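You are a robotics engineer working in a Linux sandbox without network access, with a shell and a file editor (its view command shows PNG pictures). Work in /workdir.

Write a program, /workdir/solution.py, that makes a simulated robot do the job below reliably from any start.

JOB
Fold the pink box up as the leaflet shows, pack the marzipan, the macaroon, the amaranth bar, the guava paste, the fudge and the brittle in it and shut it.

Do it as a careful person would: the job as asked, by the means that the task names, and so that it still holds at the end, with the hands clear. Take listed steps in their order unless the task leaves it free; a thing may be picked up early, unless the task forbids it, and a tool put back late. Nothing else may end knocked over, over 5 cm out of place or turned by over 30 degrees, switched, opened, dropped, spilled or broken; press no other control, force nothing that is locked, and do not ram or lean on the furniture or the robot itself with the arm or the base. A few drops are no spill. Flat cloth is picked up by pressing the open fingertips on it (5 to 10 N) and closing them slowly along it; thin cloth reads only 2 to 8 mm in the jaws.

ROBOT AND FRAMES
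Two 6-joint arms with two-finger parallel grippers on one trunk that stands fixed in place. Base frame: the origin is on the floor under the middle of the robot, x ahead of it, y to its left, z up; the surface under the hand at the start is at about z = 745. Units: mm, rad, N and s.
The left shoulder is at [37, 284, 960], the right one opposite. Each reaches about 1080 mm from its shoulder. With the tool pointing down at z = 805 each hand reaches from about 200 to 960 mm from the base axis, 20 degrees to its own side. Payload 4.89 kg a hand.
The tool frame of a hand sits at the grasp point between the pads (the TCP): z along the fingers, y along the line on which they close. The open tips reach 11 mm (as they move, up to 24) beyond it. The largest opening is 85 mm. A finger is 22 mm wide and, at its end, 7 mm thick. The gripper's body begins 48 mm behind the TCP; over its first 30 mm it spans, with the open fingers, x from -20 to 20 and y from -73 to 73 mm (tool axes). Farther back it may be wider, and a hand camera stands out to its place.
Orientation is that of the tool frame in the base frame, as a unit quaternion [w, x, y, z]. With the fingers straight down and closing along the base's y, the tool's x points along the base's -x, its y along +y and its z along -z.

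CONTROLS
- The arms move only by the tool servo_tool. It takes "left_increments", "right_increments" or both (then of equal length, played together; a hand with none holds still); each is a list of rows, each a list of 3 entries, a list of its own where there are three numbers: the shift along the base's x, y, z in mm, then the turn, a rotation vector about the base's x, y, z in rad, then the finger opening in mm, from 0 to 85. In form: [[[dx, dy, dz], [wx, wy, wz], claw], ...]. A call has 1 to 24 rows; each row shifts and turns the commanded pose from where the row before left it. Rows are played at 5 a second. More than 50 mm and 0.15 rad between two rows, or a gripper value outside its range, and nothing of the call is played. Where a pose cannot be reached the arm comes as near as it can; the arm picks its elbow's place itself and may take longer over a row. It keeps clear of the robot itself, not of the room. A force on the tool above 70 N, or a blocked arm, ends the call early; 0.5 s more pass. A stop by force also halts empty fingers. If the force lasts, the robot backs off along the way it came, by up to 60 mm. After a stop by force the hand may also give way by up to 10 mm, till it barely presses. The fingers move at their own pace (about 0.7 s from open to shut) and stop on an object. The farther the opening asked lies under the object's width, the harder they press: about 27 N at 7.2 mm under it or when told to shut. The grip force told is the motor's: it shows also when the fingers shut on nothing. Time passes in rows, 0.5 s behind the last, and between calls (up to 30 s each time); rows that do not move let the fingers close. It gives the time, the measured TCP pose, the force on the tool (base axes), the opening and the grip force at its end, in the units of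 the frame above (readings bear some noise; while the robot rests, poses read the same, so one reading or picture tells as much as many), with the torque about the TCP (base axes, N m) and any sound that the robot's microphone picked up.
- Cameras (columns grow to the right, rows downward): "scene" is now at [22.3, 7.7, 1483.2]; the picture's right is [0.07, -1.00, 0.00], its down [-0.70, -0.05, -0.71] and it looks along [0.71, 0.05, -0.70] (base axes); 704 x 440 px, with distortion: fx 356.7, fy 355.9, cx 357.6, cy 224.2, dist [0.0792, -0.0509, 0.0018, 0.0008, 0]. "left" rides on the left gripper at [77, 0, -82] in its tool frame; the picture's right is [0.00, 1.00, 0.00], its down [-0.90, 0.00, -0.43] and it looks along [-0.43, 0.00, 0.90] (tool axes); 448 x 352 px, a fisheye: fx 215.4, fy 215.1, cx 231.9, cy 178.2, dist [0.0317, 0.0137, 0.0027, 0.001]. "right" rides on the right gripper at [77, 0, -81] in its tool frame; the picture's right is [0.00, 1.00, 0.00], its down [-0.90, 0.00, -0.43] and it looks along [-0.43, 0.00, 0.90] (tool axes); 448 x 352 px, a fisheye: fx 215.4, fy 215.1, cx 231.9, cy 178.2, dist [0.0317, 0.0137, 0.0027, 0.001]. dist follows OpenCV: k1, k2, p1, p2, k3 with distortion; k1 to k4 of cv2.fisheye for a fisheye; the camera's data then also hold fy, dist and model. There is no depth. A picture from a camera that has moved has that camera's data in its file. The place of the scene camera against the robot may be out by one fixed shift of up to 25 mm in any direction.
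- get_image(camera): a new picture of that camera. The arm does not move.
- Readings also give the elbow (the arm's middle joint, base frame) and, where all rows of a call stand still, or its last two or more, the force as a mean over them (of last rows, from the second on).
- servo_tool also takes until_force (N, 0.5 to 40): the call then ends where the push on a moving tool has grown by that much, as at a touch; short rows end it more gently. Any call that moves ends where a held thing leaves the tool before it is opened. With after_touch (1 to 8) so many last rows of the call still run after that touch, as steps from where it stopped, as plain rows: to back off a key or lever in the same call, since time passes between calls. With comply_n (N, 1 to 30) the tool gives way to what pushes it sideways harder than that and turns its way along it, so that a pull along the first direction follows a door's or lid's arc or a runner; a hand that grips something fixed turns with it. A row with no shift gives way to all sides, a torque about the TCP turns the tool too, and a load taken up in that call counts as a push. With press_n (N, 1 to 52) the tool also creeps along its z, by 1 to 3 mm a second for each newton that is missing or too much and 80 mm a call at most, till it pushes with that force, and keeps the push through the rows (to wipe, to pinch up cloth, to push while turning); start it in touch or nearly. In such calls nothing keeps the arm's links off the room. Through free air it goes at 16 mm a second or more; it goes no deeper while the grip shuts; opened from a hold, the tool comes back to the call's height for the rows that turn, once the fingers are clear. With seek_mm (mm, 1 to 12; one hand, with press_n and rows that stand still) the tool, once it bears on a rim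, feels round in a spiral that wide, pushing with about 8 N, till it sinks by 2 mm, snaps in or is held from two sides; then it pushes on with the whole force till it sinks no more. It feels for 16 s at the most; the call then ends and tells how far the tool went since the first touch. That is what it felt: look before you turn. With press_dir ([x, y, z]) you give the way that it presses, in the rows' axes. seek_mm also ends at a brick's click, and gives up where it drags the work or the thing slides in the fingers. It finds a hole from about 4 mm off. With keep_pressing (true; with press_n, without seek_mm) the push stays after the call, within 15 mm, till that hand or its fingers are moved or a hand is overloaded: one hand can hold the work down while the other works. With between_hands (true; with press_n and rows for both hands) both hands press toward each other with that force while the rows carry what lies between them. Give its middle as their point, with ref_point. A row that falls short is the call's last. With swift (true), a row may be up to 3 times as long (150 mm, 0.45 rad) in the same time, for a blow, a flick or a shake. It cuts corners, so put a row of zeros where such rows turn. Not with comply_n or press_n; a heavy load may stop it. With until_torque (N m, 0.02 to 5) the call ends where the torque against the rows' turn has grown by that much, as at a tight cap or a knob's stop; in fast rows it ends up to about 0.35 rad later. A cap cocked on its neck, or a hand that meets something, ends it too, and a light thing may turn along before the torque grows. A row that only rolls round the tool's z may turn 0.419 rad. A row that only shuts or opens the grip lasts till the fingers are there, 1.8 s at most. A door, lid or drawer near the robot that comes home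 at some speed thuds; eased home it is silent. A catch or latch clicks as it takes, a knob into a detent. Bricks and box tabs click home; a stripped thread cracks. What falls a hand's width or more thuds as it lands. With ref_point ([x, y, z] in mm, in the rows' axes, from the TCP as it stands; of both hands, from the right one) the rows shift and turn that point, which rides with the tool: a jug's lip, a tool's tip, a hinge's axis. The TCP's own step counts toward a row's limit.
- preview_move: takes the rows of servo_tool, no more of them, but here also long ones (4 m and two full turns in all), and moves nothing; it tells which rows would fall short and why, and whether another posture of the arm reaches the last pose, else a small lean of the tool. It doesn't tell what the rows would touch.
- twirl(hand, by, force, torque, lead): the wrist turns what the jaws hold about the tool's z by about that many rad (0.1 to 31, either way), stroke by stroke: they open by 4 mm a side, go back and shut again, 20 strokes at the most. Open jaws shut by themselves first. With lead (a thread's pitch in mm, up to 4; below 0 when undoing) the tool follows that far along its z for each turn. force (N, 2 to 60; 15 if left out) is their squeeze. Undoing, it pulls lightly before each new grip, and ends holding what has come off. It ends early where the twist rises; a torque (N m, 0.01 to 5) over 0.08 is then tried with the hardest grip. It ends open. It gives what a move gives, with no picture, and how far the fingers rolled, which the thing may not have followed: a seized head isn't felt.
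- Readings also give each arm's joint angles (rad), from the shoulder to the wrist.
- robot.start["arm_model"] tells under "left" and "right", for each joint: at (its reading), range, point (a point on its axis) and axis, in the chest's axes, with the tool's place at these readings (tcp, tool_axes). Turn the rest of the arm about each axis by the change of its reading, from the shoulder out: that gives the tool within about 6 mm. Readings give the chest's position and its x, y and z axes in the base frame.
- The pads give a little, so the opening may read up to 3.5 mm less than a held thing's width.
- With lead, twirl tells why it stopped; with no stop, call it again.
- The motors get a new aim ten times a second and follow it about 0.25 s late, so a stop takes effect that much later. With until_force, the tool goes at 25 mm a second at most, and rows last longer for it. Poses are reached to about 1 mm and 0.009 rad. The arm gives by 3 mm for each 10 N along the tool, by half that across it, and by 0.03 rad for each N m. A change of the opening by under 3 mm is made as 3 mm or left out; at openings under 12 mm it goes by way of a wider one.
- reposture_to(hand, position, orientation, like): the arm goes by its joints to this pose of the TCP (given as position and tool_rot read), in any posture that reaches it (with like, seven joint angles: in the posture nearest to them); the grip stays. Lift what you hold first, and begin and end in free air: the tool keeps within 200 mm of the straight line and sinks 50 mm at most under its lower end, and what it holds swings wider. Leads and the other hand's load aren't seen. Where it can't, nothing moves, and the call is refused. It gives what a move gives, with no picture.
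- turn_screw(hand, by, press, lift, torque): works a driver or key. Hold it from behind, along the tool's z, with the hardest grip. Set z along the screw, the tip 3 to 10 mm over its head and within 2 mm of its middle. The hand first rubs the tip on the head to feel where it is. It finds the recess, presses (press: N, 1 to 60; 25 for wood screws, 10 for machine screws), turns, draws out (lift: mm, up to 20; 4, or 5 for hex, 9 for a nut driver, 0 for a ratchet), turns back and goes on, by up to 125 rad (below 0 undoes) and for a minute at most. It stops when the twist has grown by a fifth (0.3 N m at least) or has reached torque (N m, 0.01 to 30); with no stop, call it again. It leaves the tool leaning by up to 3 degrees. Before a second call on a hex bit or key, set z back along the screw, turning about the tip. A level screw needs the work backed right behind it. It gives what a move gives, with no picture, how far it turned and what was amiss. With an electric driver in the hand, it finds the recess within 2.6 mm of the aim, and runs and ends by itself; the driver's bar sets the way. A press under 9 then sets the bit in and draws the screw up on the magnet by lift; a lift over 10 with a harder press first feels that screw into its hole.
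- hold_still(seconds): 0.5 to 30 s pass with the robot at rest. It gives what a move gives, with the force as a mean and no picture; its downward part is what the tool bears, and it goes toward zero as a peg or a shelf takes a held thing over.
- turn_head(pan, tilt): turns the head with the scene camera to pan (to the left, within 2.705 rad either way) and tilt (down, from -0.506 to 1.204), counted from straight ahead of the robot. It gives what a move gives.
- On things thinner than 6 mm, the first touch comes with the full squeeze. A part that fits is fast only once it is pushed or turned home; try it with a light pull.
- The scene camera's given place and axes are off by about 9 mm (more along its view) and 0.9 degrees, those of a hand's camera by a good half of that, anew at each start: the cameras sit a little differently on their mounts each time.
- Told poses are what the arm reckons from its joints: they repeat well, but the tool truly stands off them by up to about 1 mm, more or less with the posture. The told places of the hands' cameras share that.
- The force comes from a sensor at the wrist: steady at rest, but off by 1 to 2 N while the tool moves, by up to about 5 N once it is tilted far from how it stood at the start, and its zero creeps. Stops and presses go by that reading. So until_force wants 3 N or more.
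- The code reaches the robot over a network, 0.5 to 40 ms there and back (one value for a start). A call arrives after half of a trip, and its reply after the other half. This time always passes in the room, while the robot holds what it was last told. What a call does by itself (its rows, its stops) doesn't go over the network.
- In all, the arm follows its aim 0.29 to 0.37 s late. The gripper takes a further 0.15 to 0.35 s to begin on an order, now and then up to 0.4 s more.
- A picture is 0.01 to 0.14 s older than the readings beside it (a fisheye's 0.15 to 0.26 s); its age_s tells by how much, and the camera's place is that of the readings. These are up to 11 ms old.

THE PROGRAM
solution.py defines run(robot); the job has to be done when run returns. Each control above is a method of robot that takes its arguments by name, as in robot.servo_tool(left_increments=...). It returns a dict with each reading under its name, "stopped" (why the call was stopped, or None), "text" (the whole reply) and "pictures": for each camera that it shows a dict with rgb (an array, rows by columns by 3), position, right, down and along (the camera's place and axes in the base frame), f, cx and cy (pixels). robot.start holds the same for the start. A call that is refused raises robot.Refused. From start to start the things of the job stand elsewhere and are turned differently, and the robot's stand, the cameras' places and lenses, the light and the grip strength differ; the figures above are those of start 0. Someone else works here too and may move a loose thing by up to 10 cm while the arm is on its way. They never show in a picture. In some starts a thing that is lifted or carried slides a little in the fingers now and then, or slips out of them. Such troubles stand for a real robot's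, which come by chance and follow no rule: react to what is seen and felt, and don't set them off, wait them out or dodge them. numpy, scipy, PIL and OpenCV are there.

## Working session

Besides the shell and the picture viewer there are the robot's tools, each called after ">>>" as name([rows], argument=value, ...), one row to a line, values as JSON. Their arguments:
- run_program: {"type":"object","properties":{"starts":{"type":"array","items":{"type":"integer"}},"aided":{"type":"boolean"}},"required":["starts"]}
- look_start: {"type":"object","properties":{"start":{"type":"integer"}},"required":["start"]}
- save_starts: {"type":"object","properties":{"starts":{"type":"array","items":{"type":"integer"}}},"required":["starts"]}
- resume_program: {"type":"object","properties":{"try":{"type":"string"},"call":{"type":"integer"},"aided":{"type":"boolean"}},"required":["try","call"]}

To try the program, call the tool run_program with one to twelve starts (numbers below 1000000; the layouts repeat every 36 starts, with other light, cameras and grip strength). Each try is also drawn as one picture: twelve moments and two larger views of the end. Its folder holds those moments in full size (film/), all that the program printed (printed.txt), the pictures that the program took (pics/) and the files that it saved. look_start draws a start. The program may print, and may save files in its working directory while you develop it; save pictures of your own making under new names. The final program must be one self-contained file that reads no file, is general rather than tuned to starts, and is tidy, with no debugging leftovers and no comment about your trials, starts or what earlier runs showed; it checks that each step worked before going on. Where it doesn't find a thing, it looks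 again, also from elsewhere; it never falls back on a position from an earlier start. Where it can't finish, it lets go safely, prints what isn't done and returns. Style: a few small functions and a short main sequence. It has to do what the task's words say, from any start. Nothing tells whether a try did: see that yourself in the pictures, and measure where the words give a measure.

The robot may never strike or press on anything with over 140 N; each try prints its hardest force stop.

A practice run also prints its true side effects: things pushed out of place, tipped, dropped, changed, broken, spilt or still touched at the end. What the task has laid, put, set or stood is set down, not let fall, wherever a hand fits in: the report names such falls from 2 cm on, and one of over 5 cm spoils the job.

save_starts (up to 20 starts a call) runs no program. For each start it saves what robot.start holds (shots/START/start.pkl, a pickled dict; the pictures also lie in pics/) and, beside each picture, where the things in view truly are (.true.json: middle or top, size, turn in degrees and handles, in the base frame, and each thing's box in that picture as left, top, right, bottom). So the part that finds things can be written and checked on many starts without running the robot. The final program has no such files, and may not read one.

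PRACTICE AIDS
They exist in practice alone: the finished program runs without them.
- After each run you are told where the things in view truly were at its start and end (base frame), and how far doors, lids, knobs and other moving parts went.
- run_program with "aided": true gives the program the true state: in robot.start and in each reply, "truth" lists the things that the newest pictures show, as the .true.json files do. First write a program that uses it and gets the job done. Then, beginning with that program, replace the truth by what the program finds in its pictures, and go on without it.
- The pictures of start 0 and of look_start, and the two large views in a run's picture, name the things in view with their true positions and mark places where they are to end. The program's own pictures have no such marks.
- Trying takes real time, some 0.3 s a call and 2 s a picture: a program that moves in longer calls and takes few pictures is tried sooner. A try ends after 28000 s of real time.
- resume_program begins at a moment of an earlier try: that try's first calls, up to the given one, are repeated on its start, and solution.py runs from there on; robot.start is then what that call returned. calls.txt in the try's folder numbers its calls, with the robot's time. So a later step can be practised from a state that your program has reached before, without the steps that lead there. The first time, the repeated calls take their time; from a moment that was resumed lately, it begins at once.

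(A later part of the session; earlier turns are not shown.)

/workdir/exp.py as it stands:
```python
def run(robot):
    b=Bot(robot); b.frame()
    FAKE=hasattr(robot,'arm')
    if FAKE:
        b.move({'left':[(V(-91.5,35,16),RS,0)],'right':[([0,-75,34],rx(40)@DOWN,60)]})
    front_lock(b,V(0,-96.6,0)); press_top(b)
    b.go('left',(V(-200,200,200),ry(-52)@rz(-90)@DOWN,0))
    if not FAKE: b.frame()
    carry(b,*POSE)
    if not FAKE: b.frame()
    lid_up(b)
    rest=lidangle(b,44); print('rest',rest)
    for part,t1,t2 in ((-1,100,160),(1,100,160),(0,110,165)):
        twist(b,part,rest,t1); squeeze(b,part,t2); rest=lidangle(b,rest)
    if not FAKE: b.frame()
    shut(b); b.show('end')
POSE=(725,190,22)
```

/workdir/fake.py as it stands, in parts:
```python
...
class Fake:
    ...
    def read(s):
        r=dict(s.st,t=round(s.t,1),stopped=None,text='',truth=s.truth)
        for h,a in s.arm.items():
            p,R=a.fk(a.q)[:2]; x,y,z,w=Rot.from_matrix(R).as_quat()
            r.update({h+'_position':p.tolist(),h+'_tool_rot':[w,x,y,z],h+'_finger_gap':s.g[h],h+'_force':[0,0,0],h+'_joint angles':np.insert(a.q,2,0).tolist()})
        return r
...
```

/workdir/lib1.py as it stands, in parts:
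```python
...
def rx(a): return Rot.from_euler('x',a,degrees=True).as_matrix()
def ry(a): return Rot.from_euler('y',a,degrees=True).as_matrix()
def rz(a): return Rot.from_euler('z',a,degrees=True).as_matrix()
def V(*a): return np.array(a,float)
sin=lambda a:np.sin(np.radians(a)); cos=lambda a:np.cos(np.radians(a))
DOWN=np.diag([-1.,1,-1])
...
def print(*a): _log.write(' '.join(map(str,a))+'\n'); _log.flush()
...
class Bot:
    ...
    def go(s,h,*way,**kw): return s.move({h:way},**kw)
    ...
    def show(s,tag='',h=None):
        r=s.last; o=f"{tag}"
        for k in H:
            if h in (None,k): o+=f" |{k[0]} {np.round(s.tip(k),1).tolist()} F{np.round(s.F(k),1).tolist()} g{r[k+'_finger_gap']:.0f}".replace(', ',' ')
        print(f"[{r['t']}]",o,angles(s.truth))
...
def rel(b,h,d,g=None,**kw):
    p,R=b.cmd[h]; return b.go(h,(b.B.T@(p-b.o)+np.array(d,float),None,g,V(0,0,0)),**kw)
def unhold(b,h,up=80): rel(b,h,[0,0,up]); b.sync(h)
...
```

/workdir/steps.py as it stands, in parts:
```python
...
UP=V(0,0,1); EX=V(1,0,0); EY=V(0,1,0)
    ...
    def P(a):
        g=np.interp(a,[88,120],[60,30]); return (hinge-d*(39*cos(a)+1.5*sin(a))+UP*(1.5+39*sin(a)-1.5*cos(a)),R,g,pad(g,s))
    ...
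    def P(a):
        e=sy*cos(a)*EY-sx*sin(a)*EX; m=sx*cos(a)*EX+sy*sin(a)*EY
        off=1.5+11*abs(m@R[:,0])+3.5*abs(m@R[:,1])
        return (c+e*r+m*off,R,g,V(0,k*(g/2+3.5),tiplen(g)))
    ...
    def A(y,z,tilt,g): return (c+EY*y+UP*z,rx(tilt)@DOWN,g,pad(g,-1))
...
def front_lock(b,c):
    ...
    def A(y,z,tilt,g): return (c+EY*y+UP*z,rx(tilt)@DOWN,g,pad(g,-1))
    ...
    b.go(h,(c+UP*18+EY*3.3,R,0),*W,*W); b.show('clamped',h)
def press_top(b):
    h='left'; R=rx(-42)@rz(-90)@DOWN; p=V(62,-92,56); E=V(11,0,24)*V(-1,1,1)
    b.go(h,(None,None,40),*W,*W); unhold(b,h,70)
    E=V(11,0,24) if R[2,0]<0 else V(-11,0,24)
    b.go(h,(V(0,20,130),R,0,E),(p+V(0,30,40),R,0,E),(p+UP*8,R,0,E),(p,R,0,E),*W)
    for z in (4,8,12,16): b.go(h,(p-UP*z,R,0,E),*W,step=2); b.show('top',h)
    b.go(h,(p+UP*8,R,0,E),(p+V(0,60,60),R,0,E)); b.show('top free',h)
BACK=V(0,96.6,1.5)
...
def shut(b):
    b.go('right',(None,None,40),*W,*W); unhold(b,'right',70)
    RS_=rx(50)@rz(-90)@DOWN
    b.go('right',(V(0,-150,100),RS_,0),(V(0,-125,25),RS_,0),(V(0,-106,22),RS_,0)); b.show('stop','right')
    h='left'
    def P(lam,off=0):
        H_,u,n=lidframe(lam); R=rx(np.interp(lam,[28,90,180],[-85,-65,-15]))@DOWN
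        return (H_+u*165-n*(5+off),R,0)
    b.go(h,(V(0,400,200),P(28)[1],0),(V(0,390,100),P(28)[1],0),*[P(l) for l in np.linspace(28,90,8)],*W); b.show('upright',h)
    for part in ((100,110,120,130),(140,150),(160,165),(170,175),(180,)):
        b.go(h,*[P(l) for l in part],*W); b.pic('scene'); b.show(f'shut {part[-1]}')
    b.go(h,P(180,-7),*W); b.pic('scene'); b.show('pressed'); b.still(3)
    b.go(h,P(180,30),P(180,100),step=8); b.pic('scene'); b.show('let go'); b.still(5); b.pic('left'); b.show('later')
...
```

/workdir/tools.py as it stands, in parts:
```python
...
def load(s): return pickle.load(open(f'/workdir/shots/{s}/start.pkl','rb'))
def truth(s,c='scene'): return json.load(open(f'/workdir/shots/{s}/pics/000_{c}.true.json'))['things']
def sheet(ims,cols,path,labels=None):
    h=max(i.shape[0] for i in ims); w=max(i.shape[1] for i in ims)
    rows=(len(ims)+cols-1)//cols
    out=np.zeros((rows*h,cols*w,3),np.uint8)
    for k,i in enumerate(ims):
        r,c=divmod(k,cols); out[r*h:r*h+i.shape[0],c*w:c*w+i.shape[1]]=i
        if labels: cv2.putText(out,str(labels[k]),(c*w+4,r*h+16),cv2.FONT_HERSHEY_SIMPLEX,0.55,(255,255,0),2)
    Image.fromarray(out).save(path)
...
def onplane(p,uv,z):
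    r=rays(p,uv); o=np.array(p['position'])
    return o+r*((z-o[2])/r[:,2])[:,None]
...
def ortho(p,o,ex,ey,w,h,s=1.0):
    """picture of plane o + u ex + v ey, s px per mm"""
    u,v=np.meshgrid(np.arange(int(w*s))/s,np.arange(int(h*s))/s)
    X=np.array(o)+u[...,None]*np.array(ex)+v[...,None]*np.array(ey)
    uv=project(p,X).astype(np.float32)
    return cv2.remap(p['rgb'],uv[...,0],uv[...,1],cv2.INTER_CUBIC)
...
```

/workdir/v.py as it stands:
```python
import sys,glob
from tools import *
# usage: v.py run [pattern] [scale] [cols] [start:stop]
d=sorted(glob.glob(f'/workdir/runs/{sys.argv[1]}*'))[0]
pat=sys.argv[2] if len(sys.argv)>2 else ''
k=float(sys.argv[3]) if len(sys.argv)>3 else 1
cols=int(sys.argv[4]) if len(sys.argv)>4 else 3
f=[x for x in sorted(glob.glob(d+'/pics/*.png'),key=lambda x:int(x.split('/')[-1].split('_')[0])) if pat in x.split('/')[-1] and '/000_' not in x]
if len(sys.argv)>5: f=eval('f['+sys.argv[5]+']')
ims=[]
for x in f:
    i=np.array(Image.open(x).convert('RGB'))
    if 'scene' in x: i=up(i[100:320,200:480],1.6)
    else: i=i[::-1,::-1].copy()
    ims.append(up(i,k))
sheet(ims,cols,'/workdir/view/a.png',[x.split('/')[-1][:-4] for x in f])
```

```bash
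cd /workdir; python3 - <<'EOF'
s=open('steps.py').read()
old=s[s.index("def press_top(b):"):s.index("BACK=V(")]
new='''def press_top(b):
    h='left'; R=ry(-35)@DOWN; p=V(-72,-92.5,56); E=V(-11,0,24)
    b.go(h,(None,None,40),*W,*W); unhold(b,h,70)
    b.go(h,(V(-130,-20,110),R,0,E),(p+V(-25,0,35),R,0,E),(p+UP*8,R,0,E),(p,R,0,E),*W)
    for z in (4,8,12,16): b.go(h,(p-UP*z,R,0,E),*W,step=2); b.show('top',h)
    b.go(h,(p+UP*8,R,0,E),(p+V(-60,0,60),R,0,E)); b.show('top free',h)
'''
s=s.replace(old,new)
s=s.replace("RS_=rx(50)@rz(-90)@DOWN","RS_=rx(50)@DOWN").replace("(V(0,-106,22),RS_,0)","(V(0,-103,25),RS_,0)")
open('steps.py','w').write(s)
s=open('exp.py').read()
s=s.replace("front_lock(b,V(0,-96.6,0)); press_top(b)","rel(b,'right',[35,0,0],step=12); front_lock(b,V(35,-96.6,0)); press_top(b)")
open('exp.py','w').write(s)
EOF
cat lib1.py steps.py exp.py > solution.py; python3 fake.py 2>&1 | cut -c1-250 | head -30
```

```text
fold 148; gap 14; gap 10.5; drag; clamped; top; top; top; top; top free; 
    FAKE call 18 ['right'] gap 304 ['tip', 'cam'] low 71 link dq 0.06 elbow 0.39 xmax 850 0 [] 
carried; pitched; 
    FAKE call 22 ['right'] gap 249 ['block', 'cam'] low 67 link dq 0.05 elbow 0.39 xmax 866 0 [] 
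down; broken; 
    FAKE call 24 ['right'] gap 231 ['block', 'cam'] low 65 link dq 0.01 elbow 0.40 xmax 850 0 [] 

    FAKE call 25 ['right'] gap 231 ['block', 'cam'] low 65 link dq 0.00 elbow 0.40 xmax 850 0 [] 
lid up; lid rest; pinch; twisted; twist free; 
    FAKE call 33 ['left'] gap 286 ['tip', 'w2'] low 8 cam dq 0.28 elbow 2.40 xmax 586 0 [] 
caught; squeezed; 
    FAKE call 36 ['left'] gap 94 ['knuckle', 'w2'] low 74 cam dq 0.53 elbow 2.46 xmax 638 0 [] 
squeeze free; pinch; twisted; twist free; caught; squeezed; squeeze free; pinch; twisted; twist free; 
    FAKE call 51 ['left'] gap 85 ['tip', 'w3'] low 162 link dq 0.72 elbow 1.95 xmax 719 0 [] 
caught; squeezed; squeeze free; 
    FAKE call 55 ['right'] gap 386 ['tip', 'knuckle'] low 65 link dq 0.00 elbow 0.40 xmax 850 0 [] 

    FAKE call 56 ['right'] gap 382 ['tip', 'knuckle'] low 100 link dq 0.09 elbow 0.26 xmax 850 0 [] 
stop; upright; shut 130; shut 150; shut 165; shut 175; shut 180; pressed; let go; later; end; 
time 172.90000000000012
```

```bash
cd /workdir; sed -i 's/POSE=(725,190,22)/POSE=(720,170,20)/' exp.py; cat lib1.py steps.py exp.py > solution.py; python3 fake.py 2>&1 | cut -c1-250 | head -30
```

```text
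fold 148; gap 14; gap 10.5; drag; clamped; top; top; top; top; top free; carried; pitched; down; broken; lid up; lid rest; pinch; twisted; twist free; 
    FAKE call 33 ['left'] gap 287 ['tip', 'w2'] low 8 cam dq 0.28 elbow 2.39 xmax 589 0 [] 
caught; squeezed; 
    FAKE call 36 ['left'] gap 96 ['knuckle', 'w2'] low 74 cam dq 0.52 elbow 2.45 xmax 636 0 [] 
squeeze free; pinch; twisted; twist free; caught; squeezed; squeeze free; pinch; twisted; twist free; 
    FAKE call 51 ['left'] gap 85 ['tip', 'w3'] low 162 link dq 0.72 elbow 1.94 xmax 720 0 [] 
caught; squeezed; squeeze free; stop; upright; shut 130; shut 150; shut 165; shut 175; shut 180; pressed; let go; later; end; 
time 172.7000000000001
```

>>> resume_program(try="020_start72", call=53, aided=true)

```text
start 72: the program ran to its end; ended at 338 s after 87 calls; force stops 1, the hardest at 80 N; side effects: none; picture: runs/021_start72/film.png
truly, at the start (base frame, mm): pink box middle [745.0, 204.0, 746.0], turned -7.0 degrees; marzipan middle [713.0, -93.0, 762.0], turned 10.0 degrees; pink box inside top [746.0, 206.0, 748.0], turned -7.0 degrees; macaroon middle [720.0, -164.0, 764.0], turned 3.0 degrees; amaranth bar middle [791.0, -85.0, 763.0], turned 12.0 degrees; guava paste middle [798.0, -157.0, 763.0], turned 10.0 degrees; fudge middle [868.0, -77.0, 763.0], turned 3.0 degrees; brittle middle [875.0, -149.0, 762.0], turned 12.0 degrees; sweets board middle [794.0, -121.0, 749.0], turned -84.0 degrees; pink box left side middle [630.0, 218.0, 746.0], turned to 0.0 degrees (shut 90.0, open 0.0); pink box inner wall middle [724.0, 27.0, 746.0], turned to 0.0 degrees (shut 90.0, open 0.0); pink box left back ear middle [644.0, 338.0, 746.0], turned to 0.0 degrees (shut 90.0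, open 0.0); pink box wall top middle [728.0, 55.0, 746.0], turned to -0.0 degrees (shut 90.0, open 0.0); pink box back wall middle [760.0, 325.0, 746.0], turned to -0.0 degrees (shut 90.0, open 0.0); pink box left front ear middle [615.0, 96.0, 746.0], turned to -0.0 degrees (shut 90.0, open 0.0); pink box front wall middle [731.0, 83.0, 746.0], turned to -0.0 degrees (shut 90.0, open 0.0)
truly, at the end (base frame, mm): pink box middle [722.0, 167.0, 747.0], turned 20.0 degrees; marzipan middle [713.0, -93.0, 762.0], turned 10.0 degrees; pink box inside top [722.0, 169.0, 748.0], turned 20.0 degrees; macaroon middle [720.0, -164.0, 764.0], turned 3.0 degrees; amaranth bar middle [791.0, -85.0, 763.0], turned 12.0 degrees; guava paste middle [798.0, -157.0, 763.0], turned 10.0 degrees; fudge middle [868.0, -77.0, 763.0], turned 3.0 degrees; brittle middle [875.0, -149.0, 762.0], turned 12.0 degrees; pink box front wall middle [755.0, 76.0, 772.0], turned to 89.5 degrees (shut 90.0, open 0.0); pink box wall top middle [754.0, 79.0, 796.0], turned to 94.9 degrees (shut 90.0, open 0.0); pink box inner wall middle [753.0, 83.0, 771.0], turned to 84.2 degrees (shut 90.0, open 0.0); pink box left side middle [636.0, 136.0, 772.0], turned to 89.8 degrees (shut 90.0, open 0.0); pink box right side middle [809.0, 198.0, 772.0], turned to 89.8 degrees (shut 90.0, open 0.0); sweets board middle [794.0, -121.0, 749.0], turned -84.0 degrees; pink box lid flap middle [681.0, 282.0, 965.0], turned to 93.0 degrees (shut 90.0, open 0.0); pink box lid middle [676.0, 296.0, 874.0], turned to 41.5 degrees (shut 90.0, open 0.0)
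truly, parts that move: pink box left side turns from 90 (shut) to 0 (open) degrees: 0 at the start, 0 to 90.3 on the way, 89.8 at the end; pink box inner wall turns from 90 (shut) to 0 (open) degrees: 0 at the start, 0 to 109.1 on the way, 84.2 at the end; pink box left back ear turns from 90 (shut) to 0 (open) degrees: 0 at the start, 0 to 90.1 on the way, 90.1 at the end; pink box wall top turns from 90 (shut) to 0 (open) degrees: -0 at the start, -0 to 95.3 on the way, 94.9 at the end; pink box back wall turns from 90 (shut) to 0 (open) degrees: -0 at the start, -0 to 0.2 on the way, 0.1 at the end; pink box left front ear turns from 90 (shut) to 0 (open) degrees: -0 at the start, -0 to 104.6 on the way, 89.6 at the end; pink box front wall turns from 90 (shut) to 0 (open) degrees: -0 at the start, -0 to 91 on the way, 89.5 at the end; pink box right front ear turns from 90 (shut) to 0 (open) degrees: 87.6 at the start, 86.4 to 98.3 on the way, 89.6 at the end
```

```bash
cd /workdir; ./L 021 | cut -c1-230; python3 v.py 021 '' 0.9 4
```

```text
/workdir/runs/021_start72 2
STOPPED stopped in row 8 (right hand): the held thing left the tool; the comma
[147.0] fold 148 |r [35.2 -82.6 16.8] F[-1.8 1.4 0.7] g29 box 752 204 y-8 fw=88 iw=63 lbe=83 lfe=90 ls=90 rfe=90 rs=89 wt=87 
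[149.5] gap 14 |r [35.0 -90.0 24.3] F[-1.6 3.2 -2.6] g18 box 752 202 y-8 z751.0 t2 fw=89 iw=85 lbe=83 lfe=90 ls=90 rfe=90 rs=89 wt=82 
[151.8] gap 10.5 |r [34.9 -92.1 24.9] F[-1.9 2.5 -1.5] g13 box 752 202 y-8 z750.0 t2 fw=89 iw=104 lbe=83 lfe=90 ls=90 rfe=90 rs=89 wt=71 
[153.6] drag |r [34.6 -92.2 18.6] F[-2.6 2.9 2.4] g13 box 752 203 y-8 fw=89 iw=104 lbe=83 lfe=90 ls=90 rfe=90 rs=89 wt=71 
[155.6] clamped |r [35.0 -93.3 18.6] F[-2.0 1.5 3.7] g9 box 752 203 y-8 fw=90 iw=109 lbe=83 lfe=90 ls=90 rfe=90 rs=88 wt=71 
[164.6] top |l [-81.9 -93.6 57.1] F[-7.6 1.8 22.3] g0 box 753 203 y-8 fw=90 iw=108 lfe=90 ls=90 rbe=84 rfe=90 rs=88 wt=72 
[166.1] top |l [-81.9 -93.7 57.0] F[-7.5 0.1 30.4] g0 box 753 203 y-8 fw=90 iw=107 lfe=90 ls=90 rbe=84 rfe=90 rs=88 wt=73 
[167.5] top |l [-82.0 -94.1 56.6] F[-11.0 -0.0 39.3] g0 box 753 203 y-8 fw=90 iw=106 lfe=90 ls=90 rbe=84 rfe=90 rs=88 wt=74 
[168.9] top |l [-81.9 -94.1 56.6] F[-12.0 0.1 47.2] g0 box 753 203 y-8 fw=90 iw=106 lfe=90 ls=90 rbe=84 rfe=90 rs=89 wt=75 
[171.1] top free |l [-140.0 -92.9 110.1] F[-0.5 -1.1 -0.8] g0 box 752 203 y-8 fw=90 iw=106 lfe=90 ls=88 rbe=84 rfe=90 rs=89 wt=75 
[177.2] carried |l [-41.2 291.1 200.2] F[-1.7 -1.4 -1.2] g0 |r [35.1 -93.4 23.6] F[0.2 -0.1 -0.1] g9 box 721 170 y20 fw=90 iw=106 lfe=90 ls=89 rbe=84 rfe=90 rs=89 wt=74 
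[181.8] pitched |l [-149.5 199.1 14.4] F[-0.2 0.1 -0.6] g0 |r [35.5 -99.4 26.6] F[0.1 -0.5 -0.8] g9 box 723 166 y20 z777.0 t14 fw=90 iw=106 lfe=90 llw=1 ls=88 rfe=90 rs=88 wt=74 
[184.5] down |l [-99.4 198.8 14.3] F[-2.0 -0.2 -2.5] g0 |r [35.4 -92.9 23.7] F[1.2 -0.3 2.3] g10 box 723 172 y18 z756.0 t2 fw=90 iw=105 lbe=83 lfe=90 llw=4 rfe=90 rs=89 wt=75 
[186.3] broken |l [-104.6 179.7 58.9] F[-1.6 0.6 -3.6] g0 |r [34.8 -92.5 23.5] F[0.8 -0.5 2.4] g10 box 722 173 y18 z758.0 t4 fw=90 iw=104 lbe=83 lfe=90 llw=4 rfe=90 rs=89 wt=76 
[191.2] lid up |l [-99.6 94.2 104.2] F[-1.3 3.5 -1.2] g0 box 724 171 y19 z749.0 t2 fw=90 iw=102 lbe=90 lfe=90 llw=4 rfe=90 rs=89 wt=78 
[197.8] lid rest |l [-199.8 229.0 140.5] F[-0.5 0.2 -1.4] g0 box 723 171 y20 fw=90 iw=101 lfe=90 llw=1 ls=89 rfe=90 rs=89 wt=79 
rest 44
[204.2] pinch |l [-111.9 235.8 137.0] F[-3.9 -2.1 -0.4] g3 box 723 171 y20 fw=90 iw=100 lfe=90 rfe=90 rs=89 wt=80 
   NOTE ['heard: click, click']
[210.7] twisted |l [-82.2 218.2 155.3] F[0.4 -3.9 -0.8] g3 box 722 171 y20 fw=90 iw=100 lfe=90 llw=99 rfe=90 rs=89 wt=80 
   resync left [-0.1 -1.5  0.5] 0.006
[214.6] twist free |l [-126.7 258.6 245.9] F[-1.5 -0.8 -1.2] g40 box 723 172 y20 fw=90 iw=100 lfe=90 llw=51 ls=89 rfe=90 rs=89 wt=80 
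   resync left [ 1.1  1.4 -1.6] 0.005
[223.0] caught |l [-98.5 85.1 194.2] F[-1.3 -1.2 -1.1] g85 box 722 172 y20 fw=90 iw=100 lfe=90 llw=51 rfe=90 rs=89 wt=80 
[227.0] squeezed |l [-68.8 87.7 195.7] F[-4.8 0.7 -0.2] g14 box 726 176 y17 z747.0 t1 fw=90 iw=100 lfe=90 llw=144 rfe=90 rs=89 wt=80 
[235.6] squeeze free |l [-132.1 296.0 270.7] F[-2.9 -3.3 -0.9] g80 box 725 173 y18 fw=90 iw=100 lfe=90 ls=89 rbe=84 rfe=90 rs=89 wt=80 
[241.2] pinch |l [111.8 236.9 137.5] F[-3.4 -2.9 -0.1] g3 box 725 173 y19 fw=90 iw=100 lfe=90 rfe=90 rlw=-1 rs=89 wt=80 
[247.7] twisted |l [82.4 219.4 155.5] F[1.8 -1.6 1.6] g3 box 721 171 y21 fw=90 iw=100 lfe=90 rfe=90 rlw=100 rs=89 wt=80 
[252.4] twist free |l [127.0 259.5 245.7] F[-0.8 -2.0 0.3] g40 box 721 172 y20 fw=90 iw=100 lfe=90 ls=89 rfe=90 rs=89 wt=80 
[261.7] caught |l [99.5 83.9 196.3] F[-1.1 -1.4 0.1] g85 box 722 172 y20 fw=90 iw=100 lfe=90 rfe=90 rlw=53 rs=89 wt=80 
[265.7] squeezed |l [68.5 88.1 196.8] F[4.5 -0.8 1.6] g13 box 719 170 y22 fw=90 iw=100 lfe=90 rfe=90 rlw=155 rs=89 wt=80 
[274.3] squeeze free |l [131.7 295.7 270.6] F[-2.4 -4.5 0.9] g79 box 719 170 y21 fw=90 iw=100 lfe=90 ls=89 rfe=90 rs=89 wt=80 
[280.0] pinch |l [0.8 277.7 176.3] F[-0.5 -3.1 0.1] g3 box 719 170 y21 fw=90 iw=100 lfe=90 rfe=90 rs=89 wt=80 
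[283.6] twisted |l [0.7 297.8 109.7] F[5.0 0.7 1.4] g3 box 719 171 y21 fw=90 iw=100 lfe=90 lf=110 rfe=90 rlw=90 wt=81 
[286.1] twist free |l [-0.0 238.9 250.7] F[1.2 0.5 0.3] g40 box 720 171 y21 fw=90 iw=100 lfe=90 ls=89 lf=56 rfe=90 rs=89 wt=81 
[293.1] caught |l [0.5 74.7 243.3] F[-2.5 -3.3 0.6] g85 box 720 171 y21 fw=90 iw=100 lfe=90 lid=6 lf=55 rfe=90 rs=89 wt=81 
[297.8] squeezed |l [0.7 88.9 205.8] F[2.3 -0.5 2.2] g11 box 720 171 y21 fw=90 iw=100 lfe=90 lid=7 lf=163 rfe=90 rs=89 wt=81 
[307.8] squeeze free |l [0.2 365.5 208.2] F[-2.9 -4.5 0.3] g80 box 720 171 y21 fw=90 iw=100 lfe=90 ls=89 lf=93 rfe=90 rs=89 wt=81 
   resync right [  0.5   0.8 -11.7] 0.003
[313.7] stop |r [0.1 -103.7 25.2] F[0.2 -1.6 -0.7] g0 box 720 170 y21 fw=90 iw=99 lfe=90 ls=89 lf=93 rfe=90 rs=89 wt=80 
[317.8] upright |l [0.2 102.5 217.2] F[-2.9 -3.7 0.0] g0 box 720 167 y21 fw=90 iw=99 lfe=90 lid=6 lf=93 rfe=90 rlw=90 wt=80 
   resync left [0.9 1.6 0.6] 0.005
[319.6] shut 130 |l [0.8 -4.0 181.8] F[-1.8 -1.6 0.3] g0 |r [0.2 -103.6 25.2] F[-0.5 -1.6 -0.8] g0 box 720 167 y21 fw=90 iw=99 lfe=90 lid=37 lf=93 rfe=90 rlw=90 wt=80 
[321.1] shut 150 |l [-0.7 -44.6 138.8] F[-1.3 -1.8 0.3] g0 |r [0.3 -103.7 25.1] F[-0.5 -0.9 -0.4] g0 box 720 167 y20 fw=90 iw=99 lfe=90 lid=58 lf=93 rfe=90 rlw=90 wt=80 
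[322.6] shut 165 |l [-0.3 -62.0 98.7] F[-0.8 -1.0 0.3] g0 |r [0.3 -103.7 25.0] F[0.2 -0.7 -0.6] g0 box 720 167 y20 fw=90 iw=99 lfe=90 lid=73 lf=93 rfe=90 rlw=90 wt=80 
[324.1] shut 175 |l [0.0 -65.1 89.6] F[-8.5 13.1 37.1] g0 |r [-0.5 -103.5 26.0] F[-0.0 -2.3 -1.5] g0 box 721 167 y20 fw=89 iw=88 lfe=90 lid=76 lf=93 rfe=90 rlw=90 wt=91 
[325.3] shut 180 |l [0.5 -65.3 88.9] F[-12.3 18.4 63.0] g0 |r [-0.6 -103.5 26.5] F[0.4 -3.6 -1.6] g0 box 721 167 y20 fw=89 iw=84 lfe=90 lid=76 lf=93 rfe=90 rlw=90 wt=95 
   NOTE ['stops so far: 1, the hardest at 80 N']
STOPPED stopped in row 2 (left hand): the force on the tool passed its limit a
[326.2] pressed |l [2.1 -65.5 89.7] F[-0.8 1.8 5.5] g0 |r [-0.1 -104.3 24.5] F[0.0 -2.6 -1.1] g0 box 723 167 y20 fw=89 iw=84 lfe=90 lid=76 lf=93 rfe=90 rlw=90 wt=95 
   NOTE ['stops so far: 1, the hardest at 80 N']
   resync left [-0.2 -0.1 -1.8] 0.005
[332.4] let go |l [-0.2 -68.5 154.8] F[-0.4 -1.1 -0.6] g0 |r [0.7 -104.0 24.7] F[-0.3 -0.9 -0.7] g0 box 722 167 y20 fw=90 iw=84 lfe=90 ls=90 rfe=90 rs=90 wt=95 
[338.0] later |l [-0.1 -68.5 154.7] F[-0.5 -1.0 -0.8] g0 |r [0.7 -104.0 24.7] F[-0.5 -1.0 -0.8] g0 box 722 167 y20 fw=90 iw=84 lfe=90 ls=90 rfe=90 rs=90 wt=95 
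[338.0] end |l [-0.1 -68.5 154.7] F[-0.5 -1.0 -0.8] g0 |r [0.7 -104.0 24.7] F[-0.5 -1.0 -0.8] g0 box 722 167 y20 fw=90 iw=84 lfe=90 ls=90 rfe=90 rs=90 wt=95 
```

View /workdir/view/a.png

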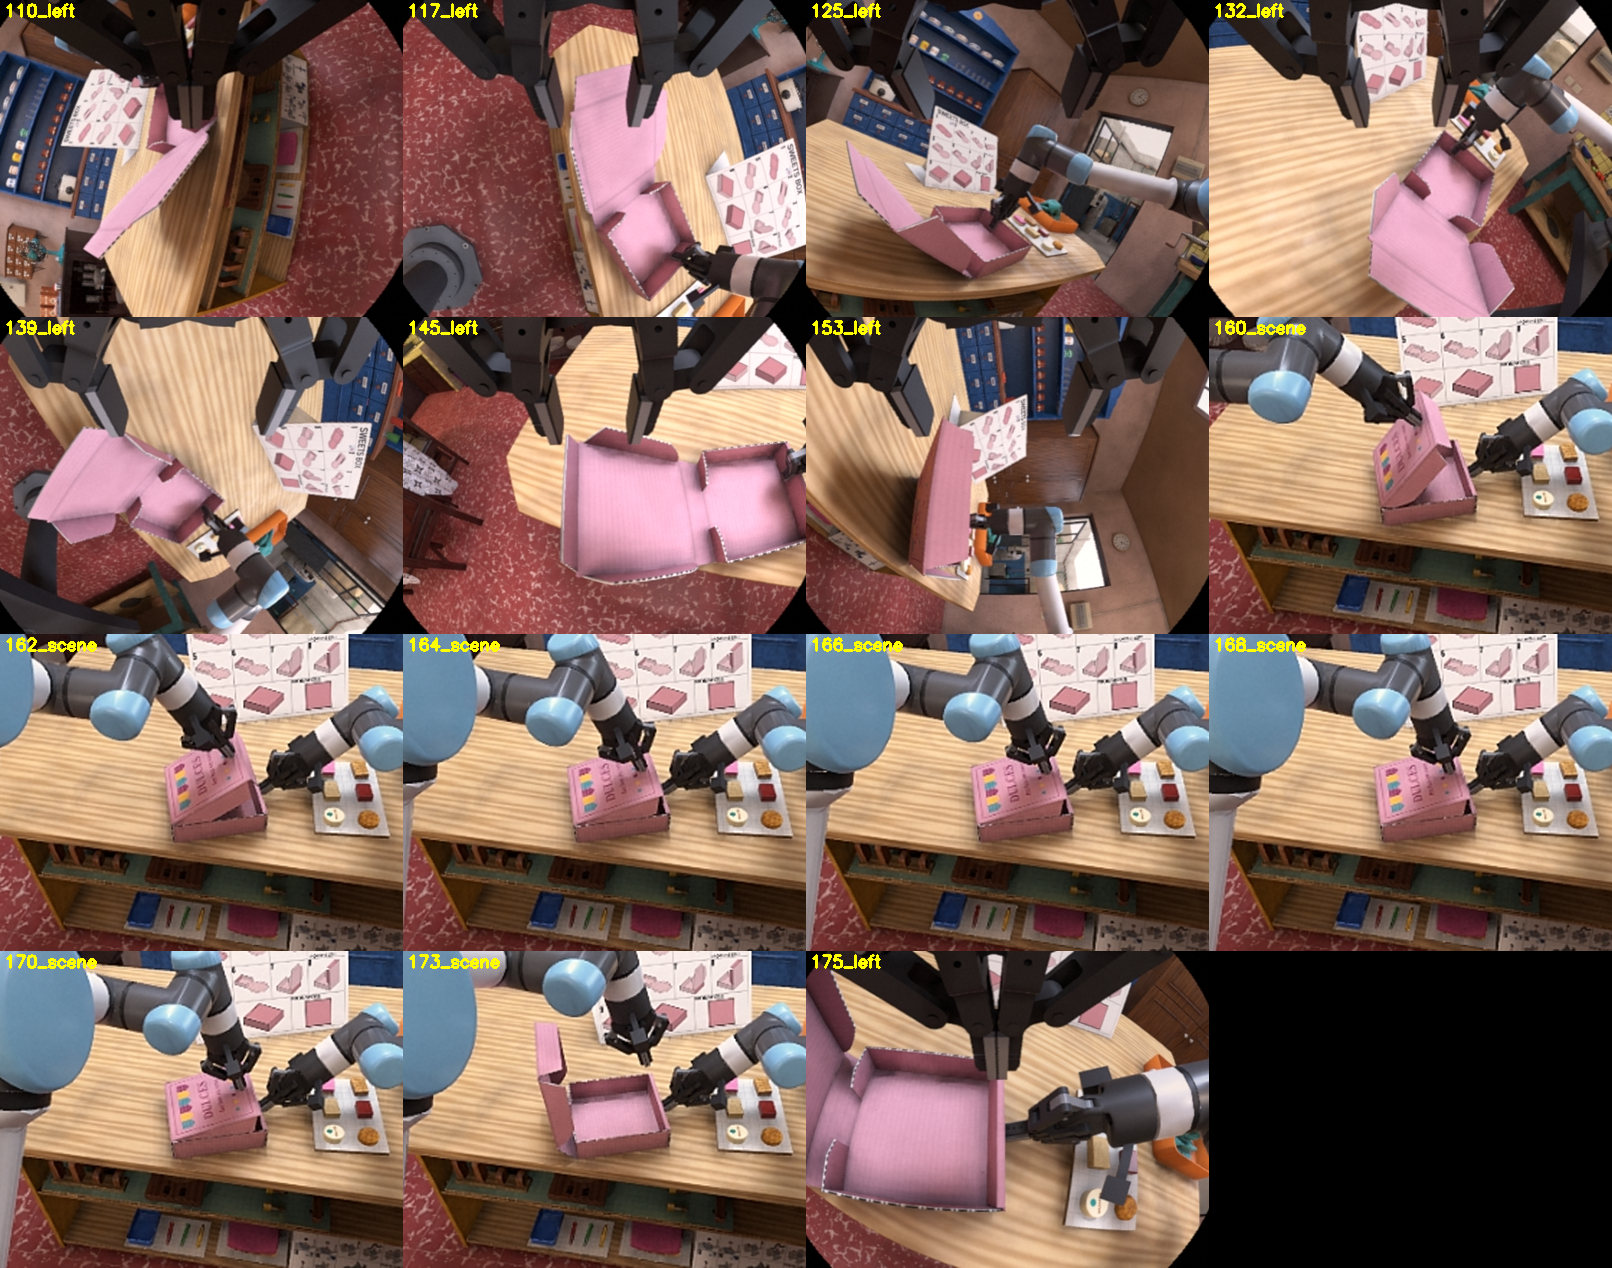

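```bash
cd /workdir
cat > lay.py <<'EOF'
from tools import *
SW=['marzipan','macaroon','amaranth bar','guava paste','fudge','brittle']
G=np.array([(-78,36),(-78,-36),(0,36),(0,-36),(78,36),(78,-36)],float)
def r2(a): a=np.radians(a); return np.array([[np.cos(a),-np.sin(a)],[np.sin(a),np.cos(a)]])
def layout(s):
    T={t['name']:t for t in truth(s)}; b=T['pink box']
    k=[i for i,n in enumerate(SW) if n in T]; P=np.array([T[SW[i]]['centre'][:2] for i in k]); A=G[k]
    a=np.degrees(np.angle(((P-P.mean(0))@[1,1j]*np.conj((A-A.mean(0))@[1,1j])).sum())); c=P.mean(0)-r2(a)@A.mean(0)
    return np.array(b['centre'][:2]),b['yaw'],c,a,len(k),b['foot_top_z'][0]
if __name__=='__main__':
    for s in range(36):
        o,y,c,a,n,z=layout(s); C=c+np.array([(115,75),(115,-75),(-115,75),(-115,-75)])@r2(a).T
        st=load(s)
        print(s,o,y,'board',c.round(),round(a),n,'ymax',C[C[:,1].argmax()].round(),'z',z,'R',np.round(st['right_position']),'L',np.round(st['left_position']))
EOF
python3 lay.py; python3 -c "
from tools import *
ims=[]
for s in range(0,36):
    p=load(s)['pictures']['scene']; ims.append(ortho(p,(1250,750,745),(0,-1,0),(-1,0,0),1400,750,0.22))
sheet(ims,6,'view/a.png',list(range(36)))
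"
```

```text
0 [745. 204.] -7.0 board [ 794. -121.] 6 6 ymax [901. -35.] z 745.0 R [ 591. -324. 1008.] L [ 624.  188. 1007.]
1 [820. 251.] 11.0 board [ 762. -120.] 160 6 ymax [679. -10.] z 745.0 R [ 560. -227.  988.] L [ 615.  276. 1056.]
2 [844. 224.] 16.0 board [ 804. -162.] -115 6 ymax [785. -26.] z 745.0 R [ 678. -365. 1040.] L [533. 173. 986.]
3 [824. 229.] -5.0 board [ 928. -124.] -7 6 ymax [824. -35.] z 745.0 R [ 673. -312. 1027.] L [ 651.  290. 1058.]
4 [794. 209.] -13.0 board [ 790. -118.] -10 6 ymax [689. -24.] z 745.0 R [ 684. -267. 1003.] L [ 533.  173. 1085.]
5 [730. 310.] -28.0 board [921. -21.] 6 6 ymax [1028.   65.] z 745.0 R [ 593. -169. 1068.] L [ 646.  440. 1011.]
6 [822. 276.] -9.0 board [ 751. -111.] 179 6 ymax [638. -33.] z 745.0 R [ 716. -260.  989.] L [ 714.  304. 1014.]
7 [824. 221.] -17.0 board [ 879. -143.] -5 6 ymax [771. -59.] z 745.0 R [ 503. -246. 1082.] L [605. 186. 996.]
8 [821. 225.] 4.0 board [ 878. -106.] -2 6 ymax [766. -27.] z 745.0 R [ 690. -381. 1058.] L [ 582.  200. 1032.]
9 [838. 219.] -17.0 board [ 825. -134.] 9 6 ymax [926. -42.] z 745.0 R [ 501. -251. 1068.] L [ 642.  303. 1031.]
10 [782. 226.] -12.0 board [ 843. -131.] -178 6 ymax [955. -52.] z 745.0 R [ 514. -314. 1058.] L [551. 243. 983.]
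11 [752. 199.] -8.0 board [ 825. -122.] -3 6 ymax [714. -41.] z 745.0 R [ 610. -331. 1066.] L [ 541.  242. 1008.]
12 [744. 268.] -31.0 board [ 708. -155.] -87 6 ymax [777. -36.] z 745.0 R [ 656. -331. 1045.] L [ 656.  319. 1000.]
13 [774. 250.] 1.0 board [ 851. -144.] -3 6 ymax [740. -63.] z 745.0 R [ 710. -266.  988.] L [ 593.  237. 1060.]
14 [779. 206.] -3.0 board [ 709. -132.] 170 6 ymax [609. -38.] z 745.0 R [ 674. -370.  996.] L [ 588.  266. 1037.]
15 [778. 322.] -18.0 board [ 706. -104.] -70 6 ymax [738.  30.] z 745.0 R [ 627. -298. 1038.] L [569. 310. 984.]
16 [792. 310.] -30.0 board [806. -31.] 8 6 ymax [909.  60.] z 745.0 R [ 549. -114. 1017.] L [ 584.  329. 1049.]
17 [739. 234.] 5.0 board [ 861. -193.] 6 6 ymax [ 968. -107.] z 745.0 R [ 494. -266. 1086.] L [ 574.  202. 1033.]
18 [755. 228.] 5.0 board [ 864. -134.] 178 6 ymax [751. -55.] z 745.0 R [ 525. -289. 1032.] L [ 587.  295. 1021.]
19 [835. 201.] -8.0 board [ 887. -104.] -5 6 ymax [780. -19.] z 745.0 R [ 702. -396. 1037.] L [ 510.  232. 1068.]
20 [846. 344.] -17.0 board [736. -21.] 18 6 ymax [821.  87.] z 745.0 R [ 690. -277. 1026.] L [ 644.  307. 1085.]
21 [859. 337.] 1.0 board [783. -60.] 97 6 ymax [843.  63.] z 745.0 R [ 620. -182. 1081.] L [ 672.  302. 1028.]
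22 [823. 247.] 7.0 board [ 848. -156.] -1 6 ymax [734. -79.] z 745.0 R [ 648. -283. 1076.] L [ 673.  209. 1035.]
23 [792. 276.] 33.0 board [758. -72.] -171 6 ymax [860.  19.] z 745.0 R [ 540. -151. 1084.] L [668. 383. 982.]
24 [783. 212.] -10.0 board [ 863. -116.] -167 6 ymax [959. -18.] z 745.0 R [ 653. -315.  992.] L [565. 186. 980.]
25 [814. 228.] 24.0 board [ 849. -143.] 10 6 ymax [949. -49.] z 745.0 R [ 522. -205. 1074.] L [ 518.  215. 1036.]
26 [856. 157.] 24.0 board [ 845. -158.] 0 6 ymax [960. -83.] z 745.0 R [ 637. -349. 1006.] L [ 580.  204. 1045.]
27 [810. 300.] 21.0 board [806. -87.] 168 6 ymax [710.  11.] z 745.0 R [ 682. -321.  992.] L [ 610.  351. 1084.]
28 [791. 246.] 11.0 board [ 754. -124.] -79 6 ymax [806.   3.] z 745.0 R [ 594. -208. 1059.] L [714. 344. 991.]
29 [861. 243.] 6.0 board [ 753. -196.] 116 6 ymax [771. -60.] z 745.0 R [ 507. -239. 1067.] L [631. 132. 987.]
30 [789. 146.] -30.0 board [ 866. -184.] 6 6 ymax [973. -98.] z 745.0 R [ 674. -358. 1025.] L [ 545.  130. 1012.]
31 [744. 196.] 28.0 board [ 944. -248.] -4 6 ymax [ 834. -166.] z 745.0 R [ 575. -314. 1057.] L [ 617.  154. 1038.]
32 [861. 208.] 31.0 board [ 814. -134.] -166 6 ymax [907. -33.] z 745.0 R [ 635. -361. 1024.] L [ 615.  174. 1013.]
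33 [812. 199.] 3.0 board [ 790. -132.] -162 6 ymax [876. -25.] z 745.0 R [ 602. -218.  984.] L [ 714.  262. 1003.]
34 [800. 268.] 29.0 board [ 868. -130.] 16 6 ymax [958. -26.] z 745.0 R [ 654. -245.  982.] L [ 600.  248. 1027.]
35 [799. 336.] 9.0 board [828. -27.] 6 6 ymax [934.  60.] z 745.0 R [ 547. -118. 1085.] L [ 579.  259. 1030.]
```

View /workdir/view/a.png

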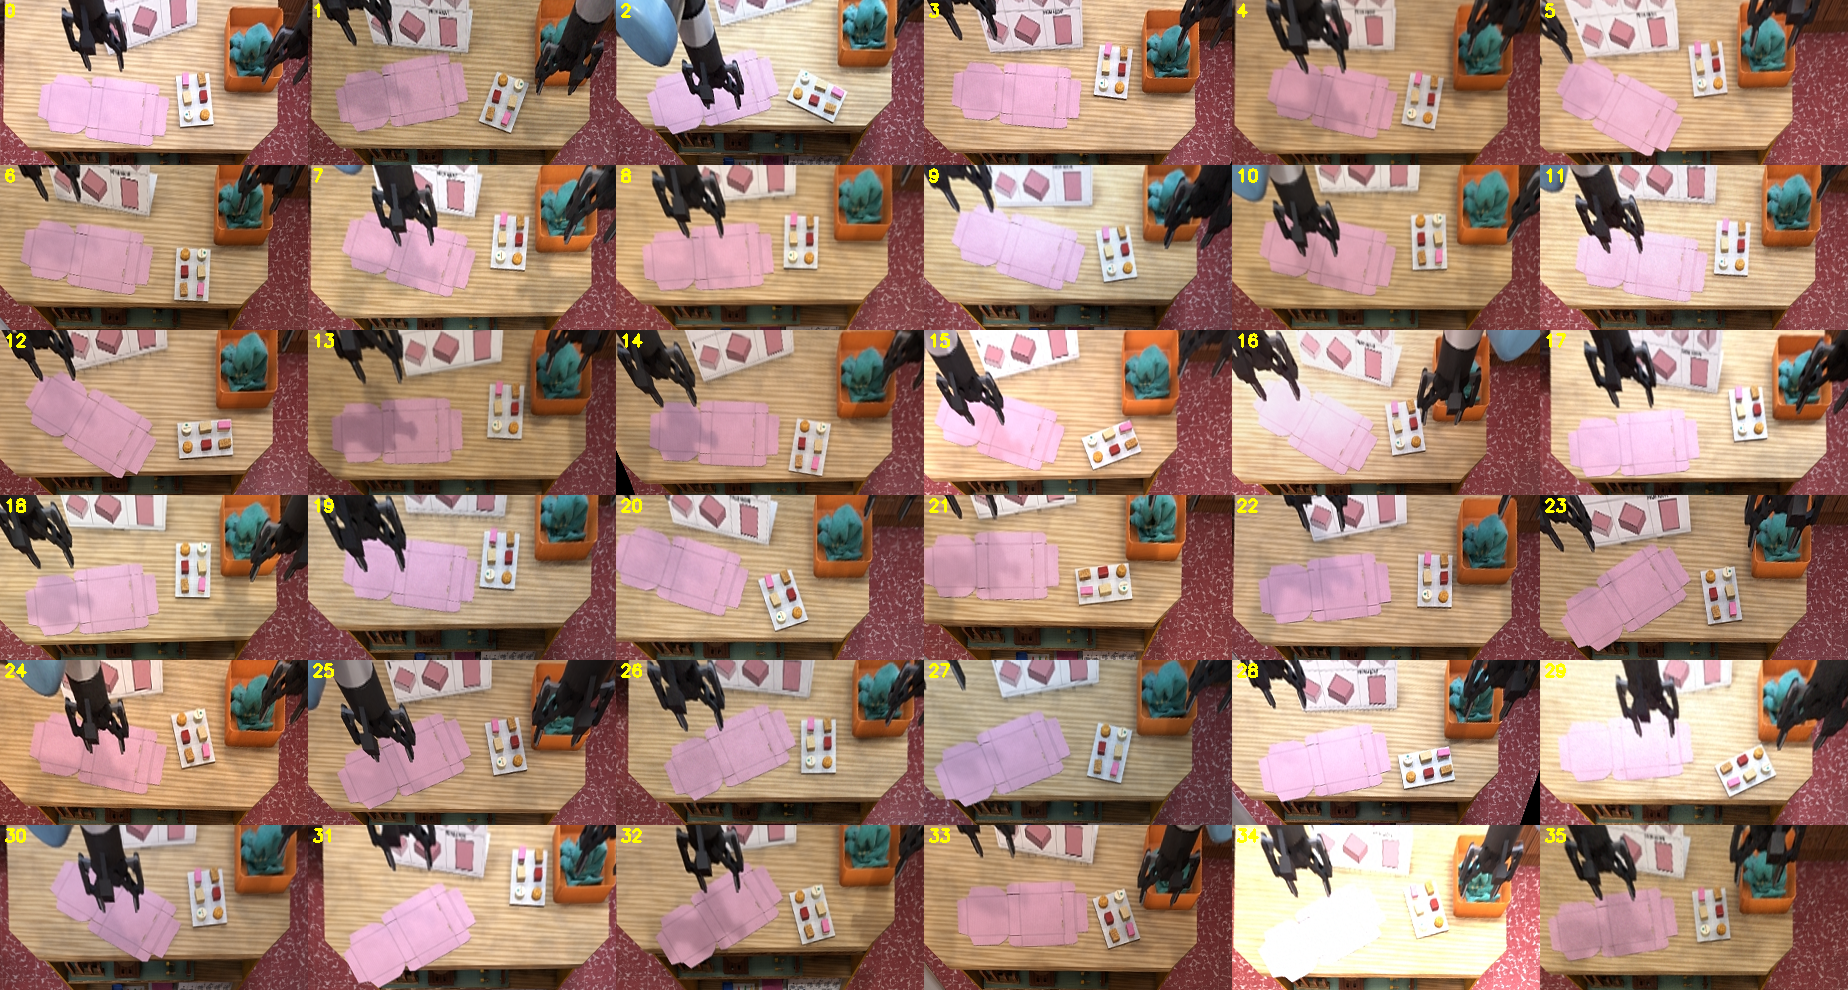

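```bash
cd /workdir; cat > edge0.py <<'EOF'
from lay import *
E=[]
for s in range(36):
    p=load(s)['pictures']['scene']; o,y,c,a,n,z=layout(s)
    # scene offset from the truth boxes of the sweets
    T=[t for t in truth(s) if t['name'] in SW]
    d=np.mean([onplane(p,[[(t['box'][0]+t['box'][2])/2,(t['box'][1]+t['box'][3])/2]],763)[0]-t['centre'] for t in T],0)
    im=ortho(p,(760,o[1]+100,745),(0,-1,0),(-1,0,0),500,260,1).astype(float); g=im[...,1]
    r=[]
    for part in (g[:,:150],g[:,350:]):
        prof=np.median(part,1); k=np.argmax(prof[:-8]/(prof[8:]+20))+4; r.append(760-k-d[0])
    E.append(round(np.mean(r))); print(s,np.round(r),d.round(),end=' | ')
print(E)
EOF
python3 edge0.py; python3 -c "
from tools import *
ims=[]
for s in (34,16,28,29,13,35,23,27):
    P=load(s)['pictures']; ims+=[P['left']['rgb'][::-1,::-1],P['right']['rgb'][::-1,::-1]]
sheet(ims,4,'view/a.png',[s for s in (34,16,28,29,13,35,23,27) for _ in 'lr'])
"
```

```text
0 [586. 565.] [ -8. -12.   0.] | 1 [560. 559.] [ 15. -18.   0.] | 2 [685. 662.] [0. 1. 0.] | 3 [569. 569.] [-14.  16.   0.] | 4 [561. 562.] [-7.  4.  0.] | 5 [558. 564.] [ 3. 10.  0.] | 6 [614. 646.] [ -8. -12.   0.] | 7 [550. 554.] [  8. -21.   0.] | 8 [607. 608.] [10. 16.  0.] | 9 [505. 630.] [12. 12.  0.] | 10 [551. 549.] [ 46. -12.   0.] | 11 [558. 557.] [37. -1.  0.] | 12 [548. 554.] [ 38. -24.   0.] | 13 [553. 555.] [18. -2.  0.] | 14 [556. 562.] [-0.  4.  0.] | 15 [554. 561.] [14.  4.  0.] | 16 [562. 565.] [-9. -6.  0.] | 17 [563. 564.] [-3.  1.  0.] | 18 [542. 551.] [35.  8.  0.] | 19 [584. 591.] [ 55. -14.   0.] | 20 [557. 556.] [28. 11.  0.] | 21 [607. 602.] [54. -6.  0.] | 22 [562. 561.] [  2. -13.   0.] | 23 [558. 556.] [27. -1.  0.] | 24 [558. 551.] [ 21. -10.   0.] | 25 [558. 557.] [-0. -5.  0.] | 26 [603. 737.]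 [  2. -10.   0.] | 27 [601. 602.] [12. -5.  0.] | 28 [613. 611.] [-2. -8.  0.] | 29 [610. 610.] [-14.  15.   0.] | 30 [592. 598.] [43. -5.  0.] | 31 [535. 539.] [57. -2.  0.] | 32 [651. 655.] [20. -6.  0.] | 33 [565. 562.] [25. 10.  0.] | 34 [573. 570.] [-13.  -0.   0.] | 35 [568. 567.] [ 2. -1.  0.] | [575, 560, 673, 569, 562, 561, 630, 552, 607, 568, 550, 557, 551, 554, 559, 558, 563, 563, 546, 588, 557, 605, 561, 557, 555, 558, 670, 602, 612, 610, 595, 537, 653, 564, 572, 568]
```

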